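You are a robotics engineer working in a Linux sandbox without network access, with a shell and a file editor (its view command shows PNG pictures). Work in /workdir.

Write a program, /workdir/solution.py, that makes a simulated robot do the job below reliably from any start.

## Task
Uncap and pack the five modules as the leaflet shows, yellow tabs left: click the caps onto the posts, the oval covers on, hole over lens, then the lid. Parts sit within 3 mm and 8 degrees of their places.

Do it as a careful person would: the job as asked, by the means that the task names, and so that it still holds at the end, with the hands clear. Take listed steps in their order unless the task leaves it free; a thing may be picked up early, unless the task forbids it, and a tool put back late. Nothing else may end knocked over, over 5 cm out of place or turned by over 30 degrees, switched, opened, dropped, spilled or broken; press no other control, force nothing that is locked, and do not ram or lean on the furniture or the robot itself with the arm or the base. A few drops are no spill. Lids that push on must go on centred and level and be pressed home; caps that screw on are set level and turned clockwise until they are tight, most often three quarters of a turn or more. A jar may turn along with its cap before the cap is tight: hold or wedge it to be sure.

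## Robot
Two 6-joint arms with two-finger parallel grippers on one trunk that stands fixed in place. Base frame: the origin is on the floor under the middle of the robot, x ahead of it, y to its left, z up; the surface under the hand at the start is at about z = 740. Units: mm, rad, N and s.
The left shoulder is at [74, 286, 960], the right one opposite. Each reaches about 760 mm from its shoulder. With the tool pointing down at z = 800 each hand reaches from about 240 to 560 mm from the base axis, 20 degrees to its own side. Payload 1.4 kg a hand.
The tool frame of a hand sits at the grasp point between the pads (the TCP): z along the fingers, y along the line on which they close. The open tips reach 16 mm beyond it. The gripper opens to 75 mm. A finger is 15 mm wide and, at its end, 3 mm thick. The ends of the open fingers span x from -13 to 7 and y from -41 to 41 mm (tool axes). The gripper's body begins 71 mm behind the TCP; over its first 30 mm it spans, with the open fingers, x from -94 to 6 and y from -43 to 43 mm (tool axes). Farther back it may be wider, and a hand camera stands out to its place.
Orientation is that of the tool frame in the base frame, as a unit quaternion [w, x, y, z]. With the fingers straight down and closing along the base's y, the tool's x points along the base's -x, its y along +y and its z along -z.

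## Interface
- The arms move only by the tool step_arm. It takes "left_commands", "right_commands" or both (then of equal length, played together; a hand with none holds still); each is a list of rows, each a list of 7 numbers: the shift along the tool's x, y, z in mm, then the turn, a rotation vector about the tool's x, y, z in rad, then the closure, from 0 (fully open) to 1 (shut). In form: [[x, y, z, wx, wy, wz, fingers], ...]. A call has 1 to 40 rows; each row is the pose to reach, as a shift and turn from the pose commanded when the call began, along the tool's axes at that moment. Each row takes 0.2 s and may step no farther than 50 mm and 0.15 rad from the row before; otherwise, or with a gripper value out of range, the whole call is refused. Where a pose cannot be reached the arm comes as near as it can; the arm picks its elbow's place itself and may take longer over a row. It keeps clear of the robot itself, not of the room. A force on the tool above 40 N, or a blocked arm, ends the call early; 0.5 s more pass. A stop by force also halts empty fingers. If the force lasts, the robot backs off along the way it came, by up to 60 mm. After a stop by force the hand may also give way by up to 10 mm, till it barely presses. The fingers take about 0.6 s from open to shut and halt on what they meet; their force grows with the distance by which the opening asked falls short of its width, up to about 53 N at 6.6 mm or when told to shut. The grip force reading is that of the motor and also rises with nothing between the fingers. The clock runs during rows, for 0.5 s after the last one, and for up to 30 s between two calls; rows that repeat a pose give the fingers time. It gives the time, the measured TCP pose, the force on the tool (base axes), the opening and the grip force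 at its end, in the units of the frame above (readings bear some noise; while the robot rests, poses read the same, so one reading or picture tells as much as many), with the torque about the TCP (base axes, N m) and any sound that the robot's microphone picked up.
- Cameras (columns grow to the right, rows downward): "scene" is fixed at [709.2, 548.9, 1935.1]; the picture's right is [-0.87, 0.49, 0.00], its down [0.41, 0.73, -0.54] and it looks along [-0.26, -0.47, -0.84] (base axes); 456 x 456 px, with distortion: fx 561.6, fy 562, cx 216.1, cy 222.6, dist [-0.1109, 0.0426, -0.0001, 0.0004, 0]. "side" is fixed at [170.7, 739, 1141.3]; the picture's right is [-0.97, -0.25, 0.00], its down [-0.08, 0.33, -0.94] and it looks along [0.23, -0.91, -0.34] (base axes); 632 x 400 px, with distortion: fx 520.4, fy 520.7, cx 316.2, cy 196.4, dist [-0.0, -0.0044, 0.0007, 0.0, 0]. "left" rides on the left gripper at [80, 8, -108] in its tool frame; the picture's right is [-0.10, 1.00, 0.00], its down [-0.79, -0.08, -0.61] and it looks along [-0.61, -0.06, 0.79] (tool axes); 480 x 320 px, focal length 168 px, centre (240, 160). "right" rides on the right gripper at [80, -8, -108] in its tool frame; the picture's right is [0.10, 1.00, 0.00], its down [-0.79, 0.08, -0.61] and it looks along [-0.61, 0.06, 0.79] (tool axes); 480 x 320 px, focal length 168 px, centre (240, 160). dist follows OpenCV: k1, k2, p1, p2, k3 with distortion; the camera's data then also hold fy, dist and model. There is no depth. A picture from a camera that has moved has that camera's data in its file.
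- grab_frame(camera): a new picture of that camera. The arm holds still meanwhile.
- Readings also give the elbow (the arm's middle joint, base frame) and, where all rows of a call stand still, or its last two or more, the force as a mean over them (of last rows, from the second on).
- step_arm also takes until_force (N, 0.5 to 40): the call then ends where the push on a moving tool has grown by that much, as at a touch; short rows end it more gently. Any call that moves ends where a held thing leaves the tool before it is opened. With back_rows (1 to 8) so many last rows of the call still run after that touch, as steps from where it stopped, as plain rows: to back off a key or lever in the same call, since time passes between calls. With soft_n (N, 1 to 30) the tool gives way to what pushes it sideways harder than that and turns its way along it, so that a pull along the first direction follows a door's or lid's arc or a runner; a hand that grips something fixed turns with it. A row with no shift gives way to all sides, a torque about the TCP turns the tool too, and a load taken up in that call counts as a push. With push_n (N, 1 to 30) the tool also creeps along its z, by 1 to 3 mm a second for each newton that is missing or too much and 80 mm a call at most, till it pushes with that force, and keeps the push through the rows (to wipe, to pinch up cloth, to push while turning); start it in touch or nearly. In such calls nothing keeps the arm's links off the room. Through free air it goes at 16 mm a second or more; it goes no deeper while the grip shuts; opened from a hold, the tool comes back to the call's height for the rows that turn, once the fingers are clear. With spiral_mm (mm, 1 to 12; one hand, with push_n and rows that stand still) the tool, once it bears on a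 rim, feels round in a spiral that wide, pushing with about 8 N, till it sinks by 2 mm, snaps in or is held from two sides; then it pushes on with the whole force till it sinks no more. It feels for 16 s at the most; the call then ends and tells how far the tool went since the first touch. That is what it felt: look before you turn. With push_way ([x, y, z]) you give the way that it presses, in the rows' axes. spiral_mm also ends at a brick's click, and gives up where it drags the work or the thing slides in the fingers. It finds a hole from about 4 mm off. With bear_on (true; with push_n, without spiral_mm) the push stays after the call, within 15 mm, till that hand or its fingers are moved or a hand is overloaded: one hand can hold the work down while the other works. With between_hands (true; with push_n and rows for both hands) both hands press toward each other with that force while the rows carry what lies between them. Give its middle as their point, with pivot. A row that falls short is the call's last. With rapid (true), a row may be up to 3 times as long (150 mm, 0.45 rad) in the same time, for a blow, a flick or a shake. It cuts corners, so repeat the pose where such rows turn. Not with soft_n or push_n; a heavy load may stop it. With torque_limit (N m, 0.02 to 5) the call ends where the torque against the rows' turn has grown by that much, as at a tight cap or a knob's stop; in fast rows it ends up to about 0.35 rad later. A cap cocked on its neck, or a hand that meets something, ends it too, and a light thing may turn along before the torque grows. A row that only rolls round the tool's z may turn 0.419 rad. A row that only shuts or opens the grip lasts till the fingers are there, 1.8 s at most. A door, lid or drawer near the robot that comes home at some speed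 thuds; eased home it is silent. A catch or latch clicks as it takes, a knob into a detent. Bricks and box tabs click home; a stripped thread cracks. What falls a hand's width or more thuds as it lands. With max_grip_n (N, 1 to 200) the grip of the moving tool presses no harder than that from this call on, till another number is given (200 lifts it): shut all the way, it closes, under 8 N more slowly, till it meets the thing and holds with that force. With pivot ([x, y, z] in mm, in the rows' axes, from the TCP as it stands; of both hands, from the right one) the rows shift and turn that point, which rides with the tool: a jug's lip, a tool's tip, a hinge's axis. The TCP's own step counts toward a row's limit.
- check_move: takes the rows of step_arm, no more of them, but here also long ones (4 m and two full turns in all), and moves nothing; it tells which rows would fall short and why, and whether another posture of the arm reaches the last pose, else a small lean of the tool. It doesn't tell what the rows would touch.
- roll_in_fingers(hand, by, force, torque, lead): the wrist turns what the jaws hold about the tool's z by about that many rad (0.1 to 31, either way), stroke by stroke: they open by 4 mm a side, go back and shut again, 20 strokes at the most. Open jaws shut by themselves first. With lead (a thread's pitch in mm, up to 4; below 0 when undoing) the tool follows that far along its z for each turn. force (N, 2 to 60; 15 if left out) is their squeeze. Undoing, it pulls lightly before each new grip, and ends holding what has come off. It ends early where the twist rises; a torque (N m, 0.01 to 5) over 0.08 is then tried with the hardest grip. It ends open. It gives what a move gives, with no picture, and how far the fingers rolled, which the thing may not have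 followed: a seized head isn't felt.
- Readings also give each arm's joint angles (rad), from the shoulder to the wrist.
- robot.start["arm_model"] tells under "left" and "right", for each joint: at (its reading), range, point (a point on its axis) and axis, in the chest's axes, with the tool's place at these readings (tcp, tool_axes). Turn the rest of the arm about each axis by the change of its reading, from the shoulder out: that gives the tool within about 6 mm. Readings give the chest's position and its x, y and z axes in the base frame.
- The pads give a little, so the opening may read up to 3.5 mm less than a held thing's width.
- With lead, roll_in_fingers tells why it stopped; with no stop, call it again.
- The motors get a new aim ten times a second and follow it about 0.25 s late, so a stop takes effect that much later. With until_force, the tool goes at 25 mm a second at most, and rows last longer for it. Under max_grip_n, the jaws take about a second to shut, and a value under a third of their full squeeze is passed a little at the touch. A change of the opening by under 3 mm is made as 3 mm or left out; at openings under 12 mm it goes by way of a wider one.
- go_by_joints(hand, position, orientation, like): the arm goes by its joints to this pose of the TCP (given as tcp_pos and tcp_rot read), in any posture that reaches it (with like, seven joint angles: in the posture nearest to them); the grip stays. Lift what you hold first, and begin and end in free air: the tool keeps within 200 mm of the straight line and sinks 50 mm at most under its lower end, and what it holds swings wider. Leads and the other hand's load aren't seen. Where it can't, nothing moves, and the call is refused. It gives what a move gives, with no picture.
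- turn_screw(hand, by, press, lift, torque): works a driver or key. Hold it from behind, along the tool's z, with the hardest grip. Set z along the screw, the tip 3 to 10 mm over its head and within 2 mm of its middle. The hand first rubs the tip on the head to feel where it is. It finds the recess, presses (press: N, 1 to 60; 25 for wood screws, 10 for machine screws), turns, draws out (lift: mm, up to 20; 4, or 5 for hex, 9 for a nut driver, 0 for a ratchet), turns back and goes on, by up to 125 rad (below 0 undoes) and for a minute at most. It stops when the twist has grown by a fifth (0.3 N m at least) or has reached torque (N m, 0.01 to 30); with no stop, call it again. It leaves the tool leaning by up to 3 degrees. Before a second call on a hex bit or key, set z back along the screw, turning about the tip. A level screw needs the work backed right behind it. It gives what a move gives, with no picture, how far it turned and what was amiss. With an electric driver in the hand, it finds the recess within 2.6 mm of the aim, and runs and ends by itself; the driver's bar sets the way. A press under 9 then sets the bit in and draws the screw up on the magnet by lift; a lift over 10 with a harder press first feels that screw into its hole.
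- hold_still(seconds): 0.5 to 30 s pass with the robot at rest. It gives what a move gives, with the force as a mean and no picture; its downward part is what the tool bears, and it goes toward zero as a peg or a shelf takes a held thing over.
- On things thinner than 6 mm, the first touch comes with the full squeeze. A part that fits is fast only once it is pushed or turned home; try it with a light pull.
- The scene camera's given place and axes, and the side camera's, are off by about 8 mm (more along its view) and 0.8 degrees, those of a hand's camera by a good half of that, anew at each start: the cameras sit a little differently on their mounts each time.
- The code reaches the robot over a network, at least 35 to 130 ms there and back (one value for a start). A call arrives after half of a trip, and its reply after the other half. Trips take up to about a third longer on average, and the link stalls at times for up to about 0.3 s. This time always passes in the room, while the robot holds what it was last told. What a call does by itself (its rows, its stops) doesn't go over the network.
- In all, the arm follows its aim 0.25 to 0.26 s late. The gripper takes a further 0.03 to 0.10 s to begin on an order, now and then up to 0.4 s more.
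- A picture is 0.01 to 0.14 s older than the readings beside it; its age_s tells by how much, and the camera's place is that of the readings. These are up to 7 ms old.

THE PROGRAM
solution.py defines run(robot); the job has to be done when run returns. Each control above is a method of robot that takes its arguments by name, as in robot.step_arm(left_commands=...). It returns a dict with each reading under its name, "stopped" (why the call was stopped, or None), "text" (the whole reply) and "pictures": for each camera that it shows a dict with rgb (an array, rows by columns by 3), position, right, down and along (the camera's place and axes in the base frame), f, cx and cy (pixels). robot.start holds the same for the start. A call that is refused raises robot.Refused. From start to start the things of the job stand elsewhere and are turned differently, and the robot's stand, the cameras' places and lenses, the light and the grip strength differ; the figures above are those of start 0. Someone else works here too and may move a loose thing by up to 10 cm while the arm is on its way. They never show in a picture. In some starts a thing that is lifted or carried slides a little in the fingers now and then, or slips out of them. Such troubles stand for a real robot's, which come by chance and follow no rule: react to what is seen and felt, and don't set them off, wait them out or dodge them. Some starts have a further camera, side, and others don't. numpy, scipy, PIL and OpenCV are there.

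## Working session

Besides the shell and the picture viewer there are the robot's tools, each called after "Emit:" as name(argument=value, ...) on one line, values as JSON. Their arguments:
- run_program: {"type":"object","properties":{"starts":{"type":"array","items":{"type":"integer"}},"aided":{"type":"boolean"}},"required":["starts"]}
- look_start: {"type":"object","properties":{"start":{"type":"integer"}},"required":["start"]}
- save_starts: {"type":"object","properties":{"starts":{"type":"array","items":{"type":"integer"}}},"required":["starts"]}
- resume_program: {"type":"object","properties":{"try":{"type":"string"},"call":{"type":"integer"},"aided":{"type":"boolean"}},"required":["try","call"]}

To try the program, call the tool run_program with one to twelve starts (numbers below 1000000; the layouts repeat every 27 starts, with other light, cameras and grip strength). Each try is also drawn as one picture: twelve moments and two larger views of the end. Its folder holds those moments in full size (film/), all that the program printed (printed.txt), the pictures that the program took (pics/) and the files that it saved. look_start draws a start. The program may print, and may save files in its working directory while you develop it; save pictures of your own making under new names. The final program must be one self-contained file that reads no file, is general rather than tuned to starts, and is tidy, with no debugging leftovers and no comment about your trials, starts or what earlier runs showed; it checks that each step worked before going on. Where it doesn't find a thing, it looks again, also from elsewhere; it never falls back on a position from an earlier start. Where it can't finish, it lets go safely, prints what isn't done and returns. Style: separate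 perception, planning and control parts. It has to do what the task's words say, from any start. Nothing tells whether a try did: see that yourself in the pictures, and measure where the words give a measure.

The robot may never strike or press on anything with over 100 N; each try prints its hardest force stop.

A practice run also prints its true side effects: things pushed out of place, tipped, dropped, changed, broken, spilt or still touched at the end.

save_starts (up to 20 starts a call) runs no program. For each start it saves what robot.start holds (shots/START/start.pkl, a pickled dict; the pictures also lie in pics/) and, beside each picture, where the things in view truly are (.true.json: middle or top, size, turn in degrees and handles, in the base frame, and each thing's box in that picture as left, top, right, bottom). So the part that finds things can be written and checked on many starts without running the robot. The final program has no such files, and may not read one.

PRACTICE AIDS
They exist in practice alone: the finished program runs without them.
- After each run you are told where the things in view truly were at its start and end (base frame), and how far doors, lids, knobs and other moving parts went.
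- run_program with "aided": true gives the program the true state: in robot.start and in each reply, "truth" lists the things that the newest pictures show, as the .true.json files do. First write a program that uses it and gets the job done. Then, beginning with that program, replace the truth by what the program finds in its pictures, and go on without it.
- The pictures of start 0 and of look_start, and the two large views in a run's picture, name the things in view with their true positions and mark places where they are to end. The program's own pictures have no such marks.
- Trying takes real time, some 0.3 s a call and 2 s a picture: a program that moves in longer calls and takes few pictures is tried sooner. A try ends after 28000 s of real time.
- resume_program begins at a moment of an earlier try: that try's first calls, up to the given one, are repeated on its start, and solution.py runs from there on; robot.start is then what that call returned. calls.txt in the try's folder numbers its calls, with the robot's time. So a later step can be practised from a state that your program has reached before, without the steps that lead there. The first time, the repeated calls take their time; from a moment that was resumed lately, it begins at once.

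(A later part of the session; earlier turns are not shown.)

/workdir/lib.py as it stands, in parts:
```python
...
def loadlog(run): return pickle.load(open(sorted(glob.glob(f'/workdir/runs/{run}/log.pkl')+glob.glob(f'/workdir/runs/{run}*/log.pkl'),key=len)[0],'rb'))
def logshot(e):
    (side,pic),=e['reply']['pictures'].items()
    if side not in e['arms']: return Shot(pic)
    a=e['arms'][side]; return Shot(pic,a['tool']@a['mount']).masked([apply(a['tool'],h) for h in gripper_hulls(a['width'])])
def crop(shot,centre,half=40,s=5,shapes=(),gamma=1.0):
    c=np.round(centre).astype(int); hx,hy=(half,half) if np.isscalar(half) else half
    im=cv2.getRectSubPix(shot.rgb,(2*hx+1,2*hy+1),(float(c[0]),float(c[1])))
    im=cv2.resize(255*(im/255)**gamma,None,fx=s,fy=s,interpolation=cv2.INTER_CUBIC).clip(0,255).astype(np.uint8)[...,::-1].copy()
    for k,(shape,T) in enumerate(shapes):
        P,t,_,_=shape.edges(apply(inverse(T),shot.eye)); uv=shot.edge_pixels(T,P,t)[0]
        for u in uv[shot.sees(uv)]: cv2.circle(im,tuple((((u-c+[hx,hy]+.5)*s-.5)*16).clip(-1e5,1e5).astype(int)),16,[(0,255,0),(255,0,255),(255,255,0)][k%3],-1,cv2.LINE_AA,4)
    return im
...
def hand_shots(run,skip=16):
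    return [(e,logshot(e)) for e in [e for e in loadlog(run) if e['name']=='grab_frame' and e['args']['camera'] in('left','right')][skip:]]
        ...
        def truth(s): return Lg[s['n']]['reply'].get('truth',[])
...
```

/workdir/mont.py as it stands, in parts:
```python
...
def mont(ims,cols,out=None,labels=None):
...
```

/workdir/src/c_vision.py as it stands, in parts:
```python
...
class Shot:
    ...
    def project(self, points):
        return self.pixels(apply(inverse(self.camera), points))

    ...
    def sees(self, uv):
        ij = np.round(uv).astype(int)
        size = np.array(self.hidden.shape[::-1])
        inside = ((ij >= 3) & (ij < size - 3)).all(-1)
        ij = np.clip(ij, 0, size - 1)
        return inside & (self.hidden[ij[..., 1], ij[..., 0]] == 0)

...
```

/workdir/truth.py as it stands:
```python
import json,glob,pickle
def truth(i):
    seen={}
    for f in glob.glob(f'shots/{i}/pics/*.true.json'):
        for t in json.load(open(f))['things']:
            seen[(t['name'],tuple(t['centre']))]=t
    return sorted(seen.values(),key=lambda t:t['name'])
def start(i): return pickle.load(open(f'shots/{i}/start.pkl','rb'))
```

```bash
cd /workdir && cat src/g_skills.py src/h_job.py src/z_dev.py e13.py e14.py
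```

```text
# ======================================================================================
# Control: looking, taking, handing over and pressing home
# ======================================================================================

class Hands:
    """What the two arms can do with the things of the scene."""

    CALIBRATION_VIEWS = [(0, 15, 290, 18), (35, 25, 240, 15), (-35, 25, 240, 15), (0, 35, 210, 12), (0, 5, 230, 30),
                         (50, 5, 220, 22), (-50, 10, 220, 22), (0, 20, 200, 16)]    # turn, lean, distance, off centre

    def __init__(self, robot):
        self.link, self.calibration = Link(robot), Calibration()
        self.left, self.right = self.arms = [Arm(self.link, side, self.calibration) for side in ("left", "right")]
        self.scene = Scene(None)
        self.planner = Planner(self.scene, self.arms)

    # ---- getting about

    def travel(self, arm, goal, rest=3):
        reply = arm.follow(self.planner.route(arm, goal), rest)
        self.carry_along()
        if reply["stopped"] or np.linalg.norm((arm.tool - goal)[:3, 3]) > 15:
            raise Trouble(f"the {arm.side} hand did not get through: {reply['stopped']}")

    def move(self, arm, goal, speed=60.0, rest=3):
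        reply = arm.move(goal, speed, rest)
        self.carry_along()
        if reply["stopped"]:
            raise Trouble(f"the {arm.side} hand was stopped: {reply['stopped']}")
        return reply

    def stand_by(self, arm):
        station = arm.station(-0.5, 300, 900)
        if np.linalg.norm((arm.tool - station)[:3, 3]) > 30:
            self.travel(arm, station, 0)

    def carry_along(self):
        for arm in self.arms:
            if arm.load:
                arm.load.pose = arm.tool @ arm.load_pose

    # ---- looking

    def look(self, arm, at_other=False):
        """A shot from the hand's camera; the plate, if it is in view, corrects the arm's pose."""
        self.carry_along()
        shot, other = arm.look(), self.planner.other(arm).hulls()
        shape, hulls = self.scene.landmark()
        clear = shot.masked(hulls + other)
        if np.linalg.norm(shot.eye - apply(self.scene.plate, [-40, 0, 0])) < 300 and clear.share_seen(shape, self.scene.plate) > 0.4:
            fit = fit_shape(clear, shape, self.scene.plate, [4, 4, 4, 0.02, 0.02, 0.02], reaches=(6, 4, 2.5, 1.5))
            before = arm.tool
            if fit.share > 0.6 and fit.matched > 50:
                d = arm.learn_from_plate(shot, fit)
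                self.carry_along()
                dbg('    plate', fit.matched, '%.2f d %.1f' % (fit.share, d), (arm.tool - before)[:3, 3])  # DEV
            else: dbg('    plate poor', fit.matched, '%.2f' % fit.share)  # DEV
        return shot if at_other else shot.masked(other)

    def calibrate(self, arm):
        """Learn the arm's errors from views of the plate."""
        shots = []
        for turn, lean, distance, off in self.CALIBRATION_VIEWS:
            view = self.planner.view(arm, apply(self.scene.plate, [-35, 0, 8]), distance, turn * DEG, lean * DEG, off * DEG)
            if view is not None:
                self.travel(arm, view)
                shot = arm.look().masked(self.planner.other(arm).hulls())
                fit = search_plate(shot, BARE_PLATE, self.scene.plate)
                d = arm.learn_from_plate(shot, fit) if fit.share > 0.6 else 99
                dbg('  cal', arm.side, fit.matched, '%.2f d %.1f' % (fit.share, d))  # DEV
                if d < Calibration.OUTLIER:
                    self.scene.plate = self.calibration.plate()
                    shots.append(shot)
        return shots

    def sight(self, arm, thing, reach=0.0, turns=(0.0,), shape=None):
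        """Look at a thing and bring its pose up to date."""
        shot = self.look(arm).masked(self.scene.clutter(thing), 1)
        if not thing.refine(shot, reach, turns, shape):
            if thing.seat is not None: dbg('    NOT SEEN'); return shot  # DEV
            raise Trouble(f"the {thing.kind.name} is not where it was")
        if thing.kind is MODULE:
            thing.find_tab(shot)
        show(self, 'sight', thing)  # DEV
        return shot

    def check_load(self, arm, shot):
        """See that the load is still in the fingers, and how it sits there."""
        thing, kind = arm.load, arm.load.kind
        if arm.width < 2 * min(kind.waist[:2]) - 5:
            arm.load = None
            raise Trouble(f"the {kind.name} slipped out of the fingers")
        square = kind.oval and arm.width < 2 * kind.waist[0] + 1
        if square:
            arm.load_pose = inverse(kind.squared(inverse(arm.load_pose)))
            arm.load_pose[1, 3] = 0.0
            self.carry_along()
        spin = np.kron(np.eye(2), arm.load_pose[:3, :3])
        thing.doubt(spin.T @ np.diag(np.square([0.8, 0.2, 0.8, 0.01, 0.03, 0.01 if square else 0.03])) @ spin)
        before = thing.pose
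        if thing.refine(shot):
            arm.load_pose = inverse(arm.tool) @ thing.pose
            dbg('    in hand', inverse(arm.tool)[:3, :3] @ (thing.pose - before)[:3, 3], pose_step(inverse(before) @ thing.pose)[3:] / DEG)  # DEV
        else: dbg('    in hand: no fit')  # DEV
        show(self, 'held', thing)  # DEV

    # ---- taking and letting go

    def close_on(self, arm, thing, squeeze):
        width = thing.kind.width(inverse(thing.pose) @ arm.tool)
        arm.set_width(0, max_grip_n=squeeze)
        dbg('    closed', arm.width, 'expected %.1f' % width)  # DEV
        if not 2 * min(thing.kind.waist[:2]) - 5 < arm.width < width + 3:
            raise Trouble(f"the fingers did not close on the {thing.kind.name}")
        arm.load, arm.load_pose = thing, inverse(arm.tool) @ thing.pose
        arm.load_pose[1, 3] = 0.0

    def let_go(self, arm, gap=4.0):
        self.carry_along()
        arm.set_width(arm.width + 1 + 2 * gap)
        arm.load = None

    def take(self, thing, plan_for):
        """Pick a thing up as the plan has it, which is made anew if the thing lies otherwise."""
        for attempt in range(3):
            plan, before = plan_for(thing), thing.pose
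            if plan.arm is None:
                raise Trouble(f"no hand can take the {thing.kind.name}")
            arm = plan.arm
            dbg('  plan', arm.side, 'cost %.1f' % plan.cost, 'final', plan.final, 'lean %.0f' % (180 - tilt_of(plan.grasp.grips) / DEG), 'open %.1f' % plan.grasp.openings, None if plan.goal is None else plan.goal[:3, 3])  # DEV
            self.stand_by(self.planner.other(arm))
            arm.closure = 1 - plan.grasp.openings / Arm.OPEN
            self.travel(arm, self.planner.side_view(arm, thing.level @ plan.grasp.grips))
            thing.doubt(LOOSE)
            self.sight(arm, thing, 12, span(24 * DEG, 8 * DEG) if thing.kind.period else [0])
            change = pose_step(inverse(before) @ thing.pose)
            if np.linalg.norm(change[:2]) < 5 and abs(change[5]) < 10 * DEG:
                break
        for height in (26, 14):
            self.move(arm, raised(thing.level @ plan.grasp.grips, height + (thing.kind.height - thing.kind.low - 10) * (height < 20)))
            self.sight(arm, thing, 3)
        goal = thing.level @ plan.grasp.grips
        self.move(arm, goal, 30)
        left = arm.settle(goal, 0.7, 3)
        dbg('    settled %.1f' % left)  # DEV
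        self.close_on(arm, thing, thing.kind.squeeze)
        self.move(arm, raised(arm.tool, 22), 50)
        self.check_load(arm, self.look(arm))
        return plan

    # ---- setting down

    def push(self, arm, force, point, shares=(0.3, 0.55, 0.8, 1.0)):
        """Push harder and harder until something clicks; gives the sound, if any."""
        base, lead, last, heard = arm.aim_q, arm.force_lead(force, point), 0.0, None
        for share in shares:
            reply = arm.send(arm.spaced([base + s * lead for s in ((last + share) / 2, share, share, share)]))
            last, heard = share, reply.get("heard")
            dbg('    push %.0f' % (share * np.linalg.norm(force)), heard, arm.force, arm.tool[:3, 3], arm.width)  # DEV
            if heard or reply["stopped"]:
                break
        return heard

    def relax(self, arm):
        arm.send(arm.spaced([arm.q] * 2))
        self.carry_along()

    def lower_onto(self, arm, goal_of, entry, watch=None):
        """Bring the load over its goal, line it up there, and lower it until it is borne."""
        def above(height):
            return raised(goal_of() @ inverse(arm.load_pose), height)

        self.travel(arm, above(entry + 24))
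        for height in (entry + 8, entry + 2):
            shot = self.look(arm)
            self.check_load(arm, shot)
            if watch:
                watch(shot.masked([arm.load.hull], 1))
            self.move(arm, above(height), 30)
        left = arm.settle(above(entry + 2), 0.4)
        checkpoint(self, arm=arm.side, goal=goal_of())  # DEV
        dbg('    lined up %.1f' % left); show(self, 'lined', arm.load, arm)  # DEV
        reply = self.move(arm, above(-1), 12)
        dbg('    lowered', pose_step(inverse(goal_of()) @ arm.load.pose)[:3], arm.force, reply.get('heard'))  # DEV
        return reply.get("heard")

    def set_down(self, arm, goal):
        thing = arm.load
        self.travel(arm, raised(goal @ inverse(arm.load_pose), 14))
        self.check_load(arm, self.look(arm))
        self.move(arm, raised(goal @ inverse(arm.load_pose), -2), 20)
        self.relax(arm)
        self.let_go(arm)
        thing.pose = flat_pose(*thing.place[:2], goal[2, 3], yaw_of(thing.pose))
        thing.doubt(LOOSE)
        self.move(arm, raised(arm.tool, 35))
        self.sight(arm, thing, 5)

    # ---- from hand to hand

    def join(self, holder, kind, shape, squeeze):
        """Let the other hand take hold of the holder's load from the far side, where it shows this shape."""
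        thing, taker = holder.load, self.planner.other(holder)
        place, grasp = self.planner.meeting(holder, Grasps.facing(kind, inverse(holder.load_pose)))
        side = -np.sign(grasp.grips[2, 2])
        dbg('  meeting', place[:3, 3], place[:3, 2])  # DEV
        self.travel(holder, place @ inverse(holder.load_pose))
        self.check_load(holder, self.look(holder))
        seen = Thing(kind, thing.pose)
        seen.doubt([4, 4, 3, 0.01, 0.01, 0.2])

        def waiting(behind):
            return seen.pose @ pose(behind * side * UP) @ grasp.grips

        def see(reach, turns=(0.0,)):
            before = seen.pose
            if not seen.refine(self.look(taker, True), reach, turns, shape):
                raise Trouble(f"the {taker.side} hand does not see the {thing.kind.name} in the other")
            grasp.grips = flat_pose(0, 0, 0, -yaw_of(inverse(before) @ seen.pose)) @ grasp.grips
            dbg('    taker sees', pose_step(inverse(thing.pose) @ seen.pose) / [1, 1, 1, DEG, DEG, DEG], np.sqrt(np.diag(seen.covariance))[:3])  # DEV

        taker.closure = 1 - grasp.openings / Arm.OPEN
        self.travel(taker, waiting(45))
        see(12, np.arange(0, np.pi, 10 * DEG) if shape is CONTACTS else span(20 * DEG, 10 * DEG))
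        face = 0.0 if side < 0 else kind.height
        overlap = (side * (face - apply(grasp.grips, [TIP_CORNER, TIP_CORNER * [-1, 1, 1]])[:, 2])).max()
        self.move(taker, waiting(overlap + 10))
        see(3)
        in_holder = inverse(holder.tool) @ seen.pose
        taker.closure = 1 - 12 / Arm.OPEN
        taker.send([taker.aim_q] * 2)
        self.move(taker, waiting(overlap - 7), 20)
        gap = side * (inverse(holder.tool @ in_holder) @ taker.tool - grasp.grips)[2, 3] - overlap
        dbg('    touch: gap %.1f' % gap, 'holder moved', (holder.tool @ in_holder - seen.pose)[:3, 3], taker.force, holder.force)  # DEV
        in_holder = in_holder @ pose(side * gap * UP)
        seen.pose = holder.tool @ in_holder
        self.move(taker, waiting(overlap + 8), 40, 0)
        taker.set_width(grasp.openings)
        seen.pose = holder.tool @ in_holder
        seen.doubt([2, 2, 0.3, 0.005, 0.005, 0.03])
        see(3)
        self.move(taker, waiting(0), 25)
        taker.settle(waiting(0), 1.0, 3)
        self.close_on(taker, seen, squeeze)
        return seen

    def draw_back(self, arm, way, distance=45.0):
        self.move(arm, shifted(arm.tool, distance * way), 50, 0)


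# ======================================================================================
# The job
# ======================================================================================

class Job(Hands):
    SURVEY = {"left": [(300, 180), (300, 400), (470, 400), (470, 180)],
              "right": [(250, -50), (230, -250), (230, -420), (400, -450), (400, -250), (580, -400), (580, -150)]}
    ENTRY = {CAP: 7.0, BLISTER: 6.0, MODULE: 11.0, COVER: 9.5, LID: 16.0}       # how far each goes into or over its seat

    def prepare(self):
        pictures = self.link.reading["pictures"]
        for arm in self.arms:
            arm.mount = find_mount(pictures[arm.side], arm.read_pose)[0]
        self.scene.plate = guess_plate([Shot(picture) for picture in pictures.values()])
        self.calibration.set_plate(self.scene.plate)
        shots = []
        for arm in (self.right, self.left):
            self.stand_by(self.planner.other(arm))
            shots += self.calibrate(arm)
        self.calibration.fix_plate()
        self.scene.find_leaflet(shots[::3])

    def survey(self):
        shots = []
        for arm in self.arms:
            self.stand_by(self.planner.other(arm))
            arm.closure = 0.0
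            for target in self.SURVEY[arm.side]:
                view = self.planner.view(arm, np.array([*target, TABLE_Z]), 270)
                if view is not None:
                    self.travel(arm, view)
                    shots.append(self.look(arm))
        self.scene.find_trays(shots)
        self.scene.find_long(shots, BLISTER)
        self.scene.find_long(shots, LID)
        self.scene.find_small(shots, (CAPPED, COVER))
        for thing in self.scene.things: show(self, 'survey', thing)  # DEV

    def seat_pose(self, kind, seat):
        scene = self.scene
        if kind is BLISTER:
            return scene.plate @ NEST
        if kind is CAP:
            return raised(scene.plate @ POSTS[seat], CAP_ON_POST)
        if kind is COVER:
            return raised(scene.seated(MODULE, seat).level, COVER_ON_MODULE)
        blister = scene.seated(BLISTER).level
        return raised(blister, LID_ON_BLISTER) if kind is LID else blister @ POCKETS[seat]

    def bring(self, thing, seat):
        """Carry the thing to its seat, by way of a free spot if need be."""
        def plan_for(thing):
            return self.planner.carry(thing, self.seat_pose(thing.kind, seat))

        plan = self.take(thing, plan_for)
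        if plan.final:
            self.seat(plan.arm, seat, plan.goal)
        else:
            self.set_down(plan.arm, plan.goal)

    def seat(self, arm, seat, goal):
        thing, kind = arm.load, arm.load.kind
        spin = flat_pose(0, 0, 0, yaw_of(inverse(self.seat_pose(kind, seat)) @ goal))
        spin = flat_pose(0, 0, 0, round(yaw_of(spin) / kind.period) * kind.period) if kind.period else spin
        module = self.scene.seated(MODULE, seat) if kind is COVER else None

        def watch(shot):
            ok = module.refine(shot.masked(self.scene.clutter(module), 1), 2)
            show(self, 'module %s' % ok, module)  # DEV

        if module:
            module.doubt([1.0, 1.0, 0.3, 0.003, 0.003, 0.05])
        heard = self.lower_onto(arm, lambda: self.seat_pose(kind, seat) @ spin, self.ENTRY[kind], watch if module else None)
        if not heard:
            heard = self.push(arm, -UP * {BLISTER: 5, MODULE: 4}.get(kind, 26), thing.place)
        self.relax(arm)
        dbg('    seated', pose_step(inverse(self.seat_pose(kind, seat) @ spin) @ thing.pose) / [1, 1, 1, DEG, DEG, DEG])  # DEV
        self.let_go(arm)
        thing.pose, thing.seat = self.seat_pose(kind, seat) @ spin, seat
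        if kind is BLISTER:
            thing.pose = self.seat_pose(kind, seat)
        self.move(arm, raised(arm.tool, 35))
        thing.doubt(SEATED)
        self.sight(arm, thing, 2)

    def free_seats(self, kind):
        return [seat for seat in range(5) if not self.scene.seated(kind, seat)]

    def best_seat(self, thing):
        """The free seat that is easiest to fill with this thing; the far ones first, if they are easy."""
        takings = self.planner.takings(thing)
        seats = self.free_seats(thing.kind)
        costs = [min(self.planner.direct(thing, self.seat_pose(thing.kind, seat), takings).cost, 9) for seat in seats]
        return seats[int(np.argmin(costs))]

    def uncap(self, capped):
        scene = self.scene
        holder = self.take(capped, self.planner.lift).arm
        taker = self.planner.other(holder)
        module = self.join(holder, MODULE, CONTACTS, 40)
        postures = [(arm.q, arm.slack) for arm in (holder, taker)]
        axis = module.pose[:3, 2]
        heard = self.push(holder, 20 * axis, capped.place)
        self.draw_back(holder, axis)
        cap = Thing(CAP, capped.pose)
        holder.load, holder.load_pose = cap, holder.load_pose @ pose(CAP_ON_MODULE * UP)
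        scene.things = [thing for thing in scene.things if thing is not capped] + [cap, module]
        self.move(taker, shifted(taker.tool, [-20, 170 * taker.chain.mirror, 0]), 150, 0)
        module.find_tab(self.look(taker))
        self.check_load(holder, self.look(holder))
        seat = self.best_seat(cap)
        plan = self.planner.carry(cap, self.seat_pose(CAP, seat))
        dbg('  cap to', seat, plan.cost, plan.final)  # DEV
        self.seat(holder, seat, plan.goal) if plan.final else self.set_down(holder, plan.goal)

        give, take = (arm.tool_at(*posture) for arm, posture in zip((taker, holder), postures[::-1]))
        place = give @ taker.load_pose
        take = place @ self.planner.square_grip(holder, MODULE, place, inverse(place) @ take)
        holder.closure = 1 - 36 / Arm.OPEN
        self.travel(holder, shifted(take, 60 * axis))
        self.move(taker, give, 120)
        taker.settle(give, 0.7, 3)
        self.move(holder, shifted(take, 20 * axis), 50)
        module.find_tab(self.look(holder, True))
        self.move(holder, take, 25)
        holder.settle(take, 0.7, 3)
        self.carry_along()
        self.close_on(holder, module, MODULE.squeeze)
        self.let_go(taker, 8)
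        self.draw_back(taker, -axis)
        self.stand_by(taker)
        self.check_load(holder, self.look(holder))
        waiting = self.free_seats(MODULE)[len(scene.loose(MODULE)) - 1]
        plan = self.planner.relay(module, self.seat_pose(MODULE, waiting), self.planner.takings(module))
        dbg('  park at', plan.goal[:3, 3], plan.cost, 'tab', module.tab)  # DEV
        self.set_down(holder, plan.goal)


import pickle, time
np.set_printoptions(precision=2, suppress=True, linewidth=170)
LOG = []
_out = open('dev.txt', 'w')
def dbg(*a): print(*a, file=_out, flush=True)
_call = Link.call
def _logged(self, name, **k):
    r = _call(self, name, **k); _logged.n += 1
    LOG.append(dict(n=_logged.n, name=name, args=k, reply=r, arms={a.side: dict(tool=a.tool, mount=a.mount, q=a.q.copy(), aim=a.aim_q.copy(), width=a.width) for a in self.arms}, plate=self.arms[0].calibration.plate() if self.arms else None))
    extra = [l for l in r['text'].split('\n') if not l.startswith(('left_', 'right_', 'chest', 'time_s', 'taken', 'left joints', 'right joints', 'truth'))]
    if extra or r['stopped']: dbg('   #', _logged.n, name, r['stopped'], extra)
    return r
_logged.n = 0
Link.call = _logged
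def save_log(): pickle.dump(LOG, open('log.pkl', 'wb'))
_TRUE = {'blister': 'blister', 'cap': 'round transport', 'capped module': 'sample', 'module': 'sample', 'cover': 'oval', 'overturned cover': 'oval'}
def show(hands, label, thing, arm=None):
    T = [t for t in LOG[-1]['reply'].get('truth', []) if t['name'].startswith(_TRUE.get(thing.kind.name, '?'))]
    if arm: hands.carry_along()
    text = ''
    if T:
        mid = apply(thing.pose, [0, 0, {'blister': 6, 'cap': 5.4, 'cover': 5.15, 'overturned cover': 5.15}.get(thing.kind.name, 10)])
        t = min(T, key=lambda t: np.linalg.norm(mid - t['centre']))
        text = 'err %s yaw %.1f' % ((mid - t['centre']).round(1), wrap(yaw_of(thing.pose) - t.get('yaw', 0) * DEG, thing.kind.period or 1e-9) / DEG)
    dbg('   ', _logged.n, label, thing.kind.name, thing.place.round(1), 'yaw %.0f' % (yaw_of(thing.pose) / DEG), text, 'tab %.2f' % thing.tab if thing.kind is MODULE else '')
def _kind(name): return next(v for v in globals().values() if isinstance(v, Kind) and v.name == name)
Kind.__reduce__ = lambda self: (_kind, (self.name,))
def checkpoint(job, **v):
    link = job.link; robot, link.robot = link.robot, None
    pickle.dump((job, v), open('ck%d.pkl' % _logged.n, 'wb')); link.robot = robot; dbg('checkpoint', _logged.n, 'cpu %.0f' % time.process_time())
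def restore(robot, run, n):
    import glob
    job, v = pickle.load(open(glob.glob(f'/workdir/runs/{run}*/ck{n}.pkl')[0], 'rb'))
    job.link.robot = robot; _logged.n = n
    return job
import sys as _sys, types as _types
_m = _types.ModuleType('sol'); _sys.modules['sol'] = _m
for _k, _v in list(globals().items()):
    if isinstance(_v, type) and _v.__module__ == __name__: _v.__module__ = 'sol'; setattr(_m, _k, _v)
_kind.__module__ = 'sol'; _m._kind = _kind
FITS = []
_fit = fit_shape
def fit_shape(shot, shape, start, spread, expected=None, *a, **k):
    f = _fit(shot, shape, start, spread, expected, *a, **k)
    if _sys._getframe(1).f_code.co_name not in ('identify', 'find_mount'):
        FITS.append(dict(n=_logged.n, camera=shot.camera, hidden=np.packbits(shot.hidden), shape=shape, start=start, spread=spread, expected=expected, pose=f.pose, share=f.share, matched=f.matched, by=_sys._getframe(1).f_code.co_name))
    return f
def save_log():
    pickle.dump(LOG, open('log.pkl', 'wb')); pickle.dump(FITS, open('fits.pkl', 'wb'))
import traceback
def run(robot):
    job = Job(robot); sc = job.scene
    try:
        job.prepare(); job.survey(); checkpoint(job)
        while sc.loose(BLISTER): job.bring(sc.loose(BLISTER)[0], 0)
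        checkpoint(job)
        job.uncap(sc.loose(CAPPED)[0]); checkpoint(job)
        while sc.loose(MODULE): job.bring(sc.loose(MODULE)[0], 2)
        checkpoint(job)
        c = sc.loose(COVER)[2]
        while c.seat is None: job.bring(c, 2)
        checkpoint(job)
        while sc.loose(LID): job.bring(sc.loose(LID)[0], 0)
        checkpoint(job)
    except Exception:
        dbg(traceback.format_exc())
    finally:
        save_log()
import traceback
def run(robot):
    job = restore(robot,'024',92); sc = job.scene
    try:
        job.uncap(sc.loose(CAPPED)[0]); checkpoint(job)
        while sc.loose(MODULE): job.bring(sc.loose(MODULE)[0], 2)
        checkpoint(job)
        c = sc.loose(COVER)[2]
        while c.seat is None: job.bring(c, 2)
        checkpoint(job)
        while sc.loose(LID): job.bring(sc.loose(LID)[0], 0)
        checkpoint(job)
    except Exception:
        dbg(traceback.format_exc())
    finally:
        save_log()
```

View /workdir/start0/pics/000_scene.png

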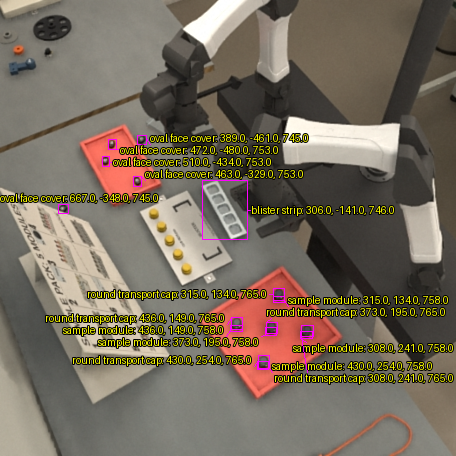

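```bash
cd /workdir && cat lib.py lp.py ed.py && ls runs | tail -15 && ls runs/029_start24 && cat runs/029_start24/dev.txt | grep -v check_move | tail -60
```

```text
import glob,pickle
for _f in sorted(glob.glob('/workdir/src/[a-y]_*.py')): exec(compile(open(_f).read(),_f,'exec'))
np.set_printoptions(precision=2,suppress=True,linewidth=170)
from truth import *; from mont import mont
def loadlog(run): return pickle.load(open(sorted(glob.glob(f'/workdir/runs/{run}/log.pkl')+glob.glob(f'/workdir/runs/{run}*/log.pkl'),key=len)[0],'rb'))
def logshot(e):
    (side,pic),=e['reply']['pictures'].items()
    if side not in e['arms']: return Shot(pic)
    a=e['arms'][side]; return Shot(pic,a['tool']@a['mount']).masked([apply(a['tool'],h) for h in gripper_hulls(a['width'])])
def crop(shot,centre,half=40,s=5,shapes=(),gamma=1.0):
    c=np.round(centre).astype(int); hx,hy=(half,half) if np.isscalar(half) else half
    im=cv2.getRectSubPix(shot.rgb,(2*hx+1,2*hy+1),(float(c[0]),float(c[1])))
    im=cv2.resize(255*(im/255)**gamma,None,fx=s,fy=s,interpolation=cv2.INTER_CUBIC).clip(0,255).astype(np.uint8)[...,::-1].copy()
    for k,(shape,T) in enumerate(shapes):
        P,t,_,_=shape.edges(apply(inverse(T),shot.eye)); uv=shot.edge_pixels(T,P,t)[0]
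        for u in uv[shot.sees(uv)]: cv2.circle(im,tuple((((u-c+[hx,hy]+.5)*s-.5)*16).clip(-1e5,1e5).astype(int)),16,[(0,255,0),(255,0,255),(255,255,0)][k%3],-1,cv2.LINE_AA,4)
    return im
def shape_ba(make,p,ps,views,iters=4,reach=(3,2,1.5,1.5),faint=5,verbose=True):
    """views: list of [shot,pose,spread,expected]"""
    p=np.array(p,float); p0=p.copy(); ps=np.array(ps,float)
    for it in range(iters):
        sh0=make(p); shs=[make(p+1e-3*np.eye(len(p))[k]) for k in range(len(p))]
        H=np.diag(1/ps**2); g=(p-p0)/ps**2; allr=[]; shares=[]
        for v in views:
            shot,T,sp,ex=v[:4]; f=fit_shape(shot,sh0,T,sp,ex,reaches=(reach[min(it,len(reach)-1)],1.5),faintest=faint); v[1]=T=f.pose; shares.append(f.share)
            eye=apply(inverse(T),shot.eye); P,t,ch,po=sh0.edges(eye); uv,n,_=shot.edge_pixels(T,P,t); seen=shot.sees(uv)
            off=np.zeros(len(uv)); h=np.zeros(len(uv))
            for k in np.unique(ch[seen]):
                m=seen&(ch==k); off[m],h[m]=find_edges(shot.channels[k],uv[m],n[m],reach[min(it,len(reach)-1)],po[m])
            w=(h>faint)*np.minimum(1,h/(3*faint))/(1+(off/.8)**2)**2/.4**2
            Js=[]
            for s in shs:
                Q=s.edges(eye)[0]; d=((shot.project(apply(T,Q))-uv)*n).sum(1)/1e-3 if len(Q)==len(P) else np.zeros(len(P)); Js.append(np.where(abs(d)<20,d,0))
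            Js=np.array(Js).T
            Jp=np.array([((shot.project(apply(T@step_pose(1e-4*e),P))-uv)*n).sum(1)/1e-4 for e in np.eye(6)]).T
            A=Jp.T@(Jp*w[:,None])+np.diag(1/np.square(sp)); B=Js.T@(Jp*w[:,None]); gp=Jp.T@(w*-off)+pose_step(inverse(ex)@T)/np.square(sp)
            H=H+Js.T@(Js*w[:,None])-B@np.linalg.solve(A,B.T); g=g+Js.T@(w*-off)-B@np.linalg.solve(A,gp); allr.append(off[h>faint])
        p=p-np.linalg.solve(H,g)
        if verbose and it in(0,iters-1): print(it,p,'mad %.2f share %.2f'%(1.48*np.median(abs(np.concatenate(allr))),np.mean(shares)))
    if verbose: print('  sd',np.sqrt(np.diag(np.linalg.inv(H))))
    return p
def show_views(views,shape,n=24,half=30,s=4,cols=6,gamma=.6,out='v/a.png',step=1):
    mont([crop(v[0],v[0].project(apply(v[1],shape.corners.mean(0))),half,s,[(shape,v[1])],gamma) for v in views[::step][:n]],cols,out)
def last_pics(run,n=6,cols=2,s=1.5,skip=0,box=None,gamma=1.,out='v/a.png'):
    P=[e for e in loadlog(run) if e['name']=='grab_frame']; P=P[len(P)-n-skip:len(P)-skip]; ims=[]
    for e in P:
        (k,p),=e['reply']['pictures'].items(); im=p['rgb'][...,::-1]
        if box and k in('left','right'): im=im[box[1]:box[3],box[0]:box[2]]; f=s
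        else: f=s*((box[2]-box[0]) if box else 480)/im.shape[1]
        ims.append(cv2.resize((255*(im/255.)**gamma).astype(np.uint8),None,fx=f,fy=f,interpolation=cv2.INTER_CUBIC))
    mont(ims,cols,out,['%d %s'%(e['n'],e['args']['camera']) for e in P])
def hand_shots(run,skip=16):
    return [(e,logshot(e)) for e in [e for e in loadlog(run) if e['name']=='grab_frame' and e['args']['camera'] in('left','right')][skip:]]
def tpose(t): return flat_pose(*t['centre'][:2],t['foot_top_z'][0],t['yaw']*DEG)
def vis(sh,shape,T):
    P=shape.edges(apply(inverse(T),sh.eye))[0]; W=apply(T,P); return (sh.sees(sh.project(W))&(apply(inverse(sh.camera),W)[:,2]>30)).mean()
import sys as _s, types as _t
_m=_t.ModuleType('sol'); _s.modules['sol']=_m
def _kind(name): return next(v for v in globals().values() if isinstance(v, Kind) and v.name == name)
for _k,_v in list(globals().items()):
    if isinstance(_v,type) or _k=='_kind': setattr(_m,_k,_v)
def loadfits(run):
    Lg={e['n']:e for e in loadlog(run)}; F=pickle.load(open(sorted(glob.glob(f'/workdir/runs/{run}/fits.pkl')+glob.glob(f'/workdir/runs/{run}*/fits.pkl'),key=len)[0],'rb'))
    class D(dict):
        def shot(s):
            e=Lg[s['n']]; (k,p),=e['reply']['pictures'].items(); sh=Shot(p,s['camera']); sh.hidden=np.unpackbits(s['hidden'])[:sh.hidden.size].reshape(sh.hidden.shape); return sh
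        def truth(s): return Lg[s['n']]['reply'].get('truth',[])
    return [D(f) for f in F if f['n'] in Lg and Lg[f['n']]['name']=='grab_frame']
def show_fits(F,half=30,s=5,cols=6,gamma=.6,start=False):
    ims=[]
    for f in F:
        sh=f.shot(); ims.append(crop(sh,sh.project(apply(f['pose'],f['shape'].corners.mean(0))),half,s,[(f['shape'],f['pose'])]+([(f['shape'],f['start'])] if start else []),gamma))
    mont(ims,cols,'v/a.png',['%d %.2f %d'%(f['n'],f['share'],f['matched']) for f in F])
from lib import *
import sys
last_pics(sys.argv[1],int(sys.argv[2]),3,2,box=(120,70,360,250),gamma=.7)
def sub(f, *pairs):
    f='/workdir/src/'+f if '/' not in f else f
    s=open(f).read()
    for a,b in zip(pairs[::2],pairs[1::2]):
        assert s.count(a)==1,(f,a,s.count(a))
        s=s.replace(a,b)
    open(f,'w').write(s)
def cut(f, a, b, new):
    """replace from the start of a up to the start of b (b=None: to the end)"""
    f='/workdir/src/'+f if '/' not in f else f
    s=open(f).read(); assert s.count(a)==1,(a,s.count(a)); i=s.index(a); j=len(s) if b is None else s.index(b,i+1)
    open(f,'w').write(s[:i]+new+s[j:])
021_start24
022_start24
023_start12
023_start24
023_start3
024_start24
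025_start24
026_start24
027_start24
028_start24
029_start24
030_start24
031_start24
032_start24
033_start24
calls.txt
ck143.pkl
ck174.pkl
ck201.pkl
ck210.pkl
ck235.pkl
ck242.pkl
dev.txt
film
film.png
fits.pkl
log.pkl
pics
printed.txt
solution.py
    218 sight cover [ 403.7 -260.8  750.2] yaw 170 err [-2.3  1.2  2.4] yaw 0.7 
    settled 0.6
    closed 18.4 expected 19.2
    in hand [-0.14 -0.1  -0.13] [0.19 0.05 0.49]
    223 held cover [ 403.9 -260.5  773.5] yaw 170 err [-3.1  0.5  2.7] yaw -0.7 
    plate 272 0.94 d 7.3 [ 0.95 -0.16  0.31]
    in hand [-0.09  0.    0.08] [-0.   -0.07  0.05]
    226 held cover [344.1 -19.7 797.1] yaw -91 err [-0.9  1.3  0.3] yaw -0.4 
    226 module False module [344.2 -20.6 752. ] yaw -91 err [-0.7  0.4  1. ] yaw -2.4 tab 1.01
    plate 254 0.93 d 5.0 [ 0.04 -0.11  0.22]
    in hand [-0.03  0.02 -0.01] [ 0.14 -0.    0.12]
    228 held cover [344.1 -19.9 781.9] yaw -91 err [-0.9  1.2  1.1] yaw -0.2 
    228 module False module [344.2 -20.6 752. ] yaw -91 err [-0.7  0.4  1. ] yaw -2.4 tab 1.01
checkpoint 235 cpu 8
    lined up 0.7
    235 lined cover [344.2 -20.9 774.3] yaw -92 err [-0.8  1.2  1.5] yaw -1.0 
    lowered [-0.95  0.77  0.39] [-0.5  0.2  5.4] None
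    push 8 None [-0.7  0.6 11.2] [341.51 -20.64 781.01] 18.4
   # 238 step_arm None ['heard: snap']
    push 14 snap [ 1.3  1.  16. ] [339.79 -22.63 776.31] 17.2
    seated [ 0.98 -0.81 -4.61 -0.14 -0.4   0.62]
    plate 274 0.94 d 3.0 [ 0.04 -0.28 -0.15]
    242 sight cover [344.2 -20.9 764. ] yaw -79 err [-0.9  1.   1.1] yaw -4.4 
checkpoint 242 cpu 8
  plan right cost 3.0 final True lean 0 open 60.6 [344.47 -19.97 756.23]
    286 sight lid [ 202.2 -379.8  741.4] yaw 67  
   # 287 step_arm None ["right hand out of reach, approached as far as the arm can: row 5 (row 5: the arm would meet the robot's body; short by 7.0 mm and 0.0 rad)"]
Traceback (most recent call last):
  File "solution.py", line 2058, in run
    while sc.loose(LID): job.bring(sc.loose(LID)[0], 0)
                         ~~~~~~~~~^^^^^^^^^^^^^^^^^^^^^
  File "solution.py", line 1915, in bring
    plan = self.take(thing, plan_for)
  File "solution.py", line 1750, in take
    self.move(arm, raised(thing.level @ plan.grasp.grips, height + (thing.kind.height - thing.kind.low - 10) * (height < 20)))
    ~~~~~~~~~^^^^^^^^^^^^^^^^^^^^^^^^^^^^^^^^^^^^^^^^^^^^^^^^^^^^^^^^^^^^^^^^^^^^^^^^^^^^^^^^^^^^^^^^^^^^^^^^^^^^^^^^^^^^^^^^^
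  File "solution.py", line 1636, in move
    reply = arm.move(goal, speed, rest)
  File "solution.py", line 1568, in move
    return self.follow(self.joints_for(frames)[0], rest, **options)
           ~~~~~~~~~~~^^^^^^^^^^^^^^^^^^^^^^^^^^^^^^^^^^^^^^^^^^^^^
  File "solution.py", line 1547, in follow
    reply = self.send(self.spaced(aims + aims[-1:] * rest), **options)
  File "solution.py", line 1516, in send
    self.go_by_joints(self.q)
    ~~~~~~~~~~~~~~~~~^^^^^^^^
  File "solution.py", line 1525, in go_by_joints
    self.link.call("go_by_joints", hand=self.side, position=frame[:3, 3].tolist(), orientation=[w, x, y, z])
    ~~~~~~~~~~~~~~^^^^^^^^^^^^^^^^^^^^^^^^^^^^^^^^^^^^^^^^^^^^^^^^^^^^^^^^^^^^^^^^^^^^^^^^^^^^^^^^^^^^^^^^^^
  File "solution.py", line 2006, in _logged
    r = _call(self, name, **k); _logged.n += 1
  File "solution.py", line 1388, in call
    reply = getattr(self.robot, name)(**arguments)
Refused: it found no way there; nothing moved
```

```bash
cd /workdir && cat > t1.py <<'E'
from lib import *
L=loadlog('029'); P=[e for e in L if e['name']=='grab_frame' and 205<e['n']<245]
ims=[];lab=[]
for e in P:
    if e['n'] in (210,226,228,242):
        sh=logshot(e); c=sh.project(np.array([344.5,-20.5,765]))
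        ims.append(crop(sh,c,32,6,gamma=.55)); lab.append(str(e['n']))
        for t in e['reply']['truth']:
            if np.hypot(t['centre'][0]-344,t['centre'][1]+20)<8: print(e['n'],t['name'],t['centre'],t.get('yaw'),t.get('foot_top_z'))
mont(ims,4,'v/a.png',lab)
for i in range(27):
    T=truth(i); s=''
    for t in T:
        c=np.array(t['centre'])
        if t['name'].startswith('oval') and np.hypot(c[0]-60,c[1]+300)>590: s+=' far%.0f'%np.hypot(c[0]-60,c[1]+300)
        if 'lid' in t['name']: s+=' lid %s %s'%(c[:2].round(),t['yaw'])
    print(i,s,end=';')
E
python t1.py
```

```text
210 blister strip [345.0, -21.0, 756.0] -90.0 [750.0, 761.0]
210 sample module [345.0, -21.0, 761.0] -89.0 [751.0, 771.0]
226 blister strip [345.0, -21.0, 756.0] -90.0 [750.0, 761.0]
226 sample module [345.0, -21.0, 761.0] -89.0 [751.0, 771.0]
226 oval face cover [345.0, -21.0, 802.0] -91.0 [796.0, 807.0]
228 blister strip [345.0, -21.0, 756.0] -90.0 [750.0, 761.0]
228 sample module [345.0, -21.0, 761.0] -89.0 [751.0, 771.0]
228 oval face cover [345.0, -21.0, 786.0] -91.0 [781.0, 791.0]
242 blister strip [345.0, -20.0, 756.0] -90.0 [750.0, 761.0]
242 sample module [345.0, -22.0, 761.0] -83.0 [751.0, 771.0]
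242 oval face cover [345.0, -22.0, 768.0] -75.0 [763.0, 773.0]
0  far609;1  far642;2 ;3 ;4 ;5 ;6 ;7 ;8  far696 far643;9  far596;10  far663;11 ;12 ;13  far593 far600 far655;14 ;15 ;16 ;17 ;18 ;19 ;20  far652;21 ;22 ;23  far604;24 ;25  far661 far636;26  far596;
```

View /workdir/v/a.png

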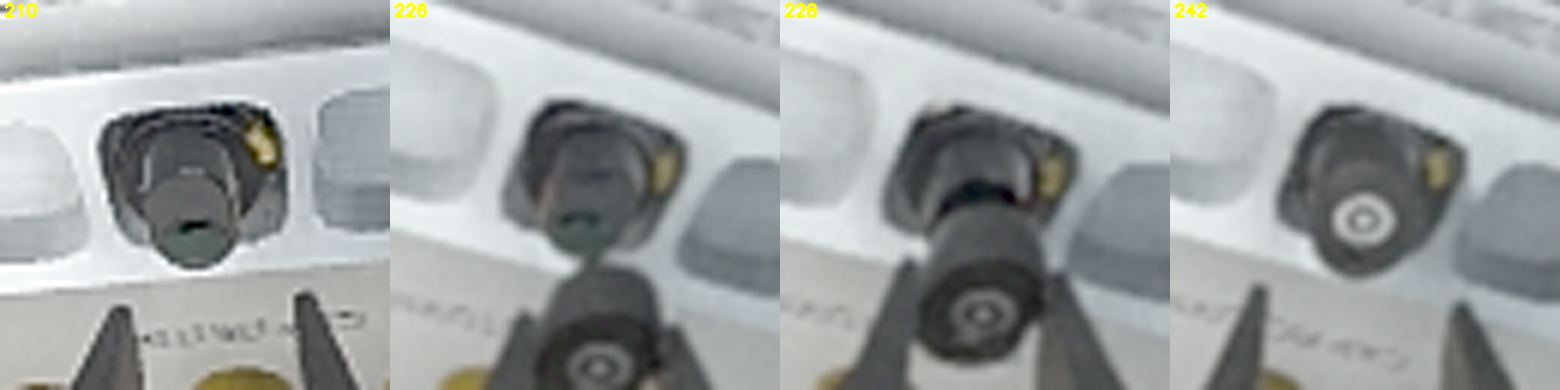

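```bash
cd /workdir && cat > t2.py <<'E'
from lib import *
ims=[];lab=[]
for run,st,sel in (('018_start1',1,(470,-269)),('018_start2',2,None)):
    S=hand_shots(run); T=truth(st)
    cov=[t for t in T if t['name'].startswith('oval')]
    if sel is None:
        b=[t for t in T if 'blister' in t['name']][0]; print(b['centre'],b['yaw']); sel=b['centre'][:2]
    t=min(cov,key=lambda t:np.hypot(t['centre'][0]-sel[0],t['centre'][1]-sel[1])); print({k:v for k,v in t.items() if k not in('box',)})
    c=np.array(t['centre'],float)
    S=sorted([s for s in S if s[1].sees(s[1].project(c))],key=lambda s:np.linalg.norm(s[1].eye-c))[:4]
    for e,sh in S: ims.append(crop(sh,sh.project(c),20,8,gamma=.55)); lab.append('%d %.0f'%(e['n'],np.linalg.norm(sh.eye-c)))
mont(ims,4,'v/a.png',lab)
E
python t2.py; ls -d runs/018* runs/019* runs/020* runs/021* runs/022* runs/023*
```

```text
{'name': 'oval face cover', 'centre': [470.0, -269.0, 745.0], 'size': [18.0, 24.0, 10.0], 'yaw': 114.0, 'tilt': 180, 'foot_top_z': [740.0, 751.0]}
[353.0, -274.0, 746.0] -90.0
{'name': 'oval face cover', 'centre': [352.0, -340.0, 747.0], 'size': [18.0, 24.0, 10.0], 'yaw': 53.0, 'tilt': 0, 'foot_top_z': [741.0, 752.0]}
runs/018_start1
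runs/018_start10
runs/018_start2
runs/018_start22
runs/018_start7
runs/019_start24
runs/020_start24
runs/021_start24
runs/022_start24
runs/023_start12
runs/023_start24
runs/023_start3
```

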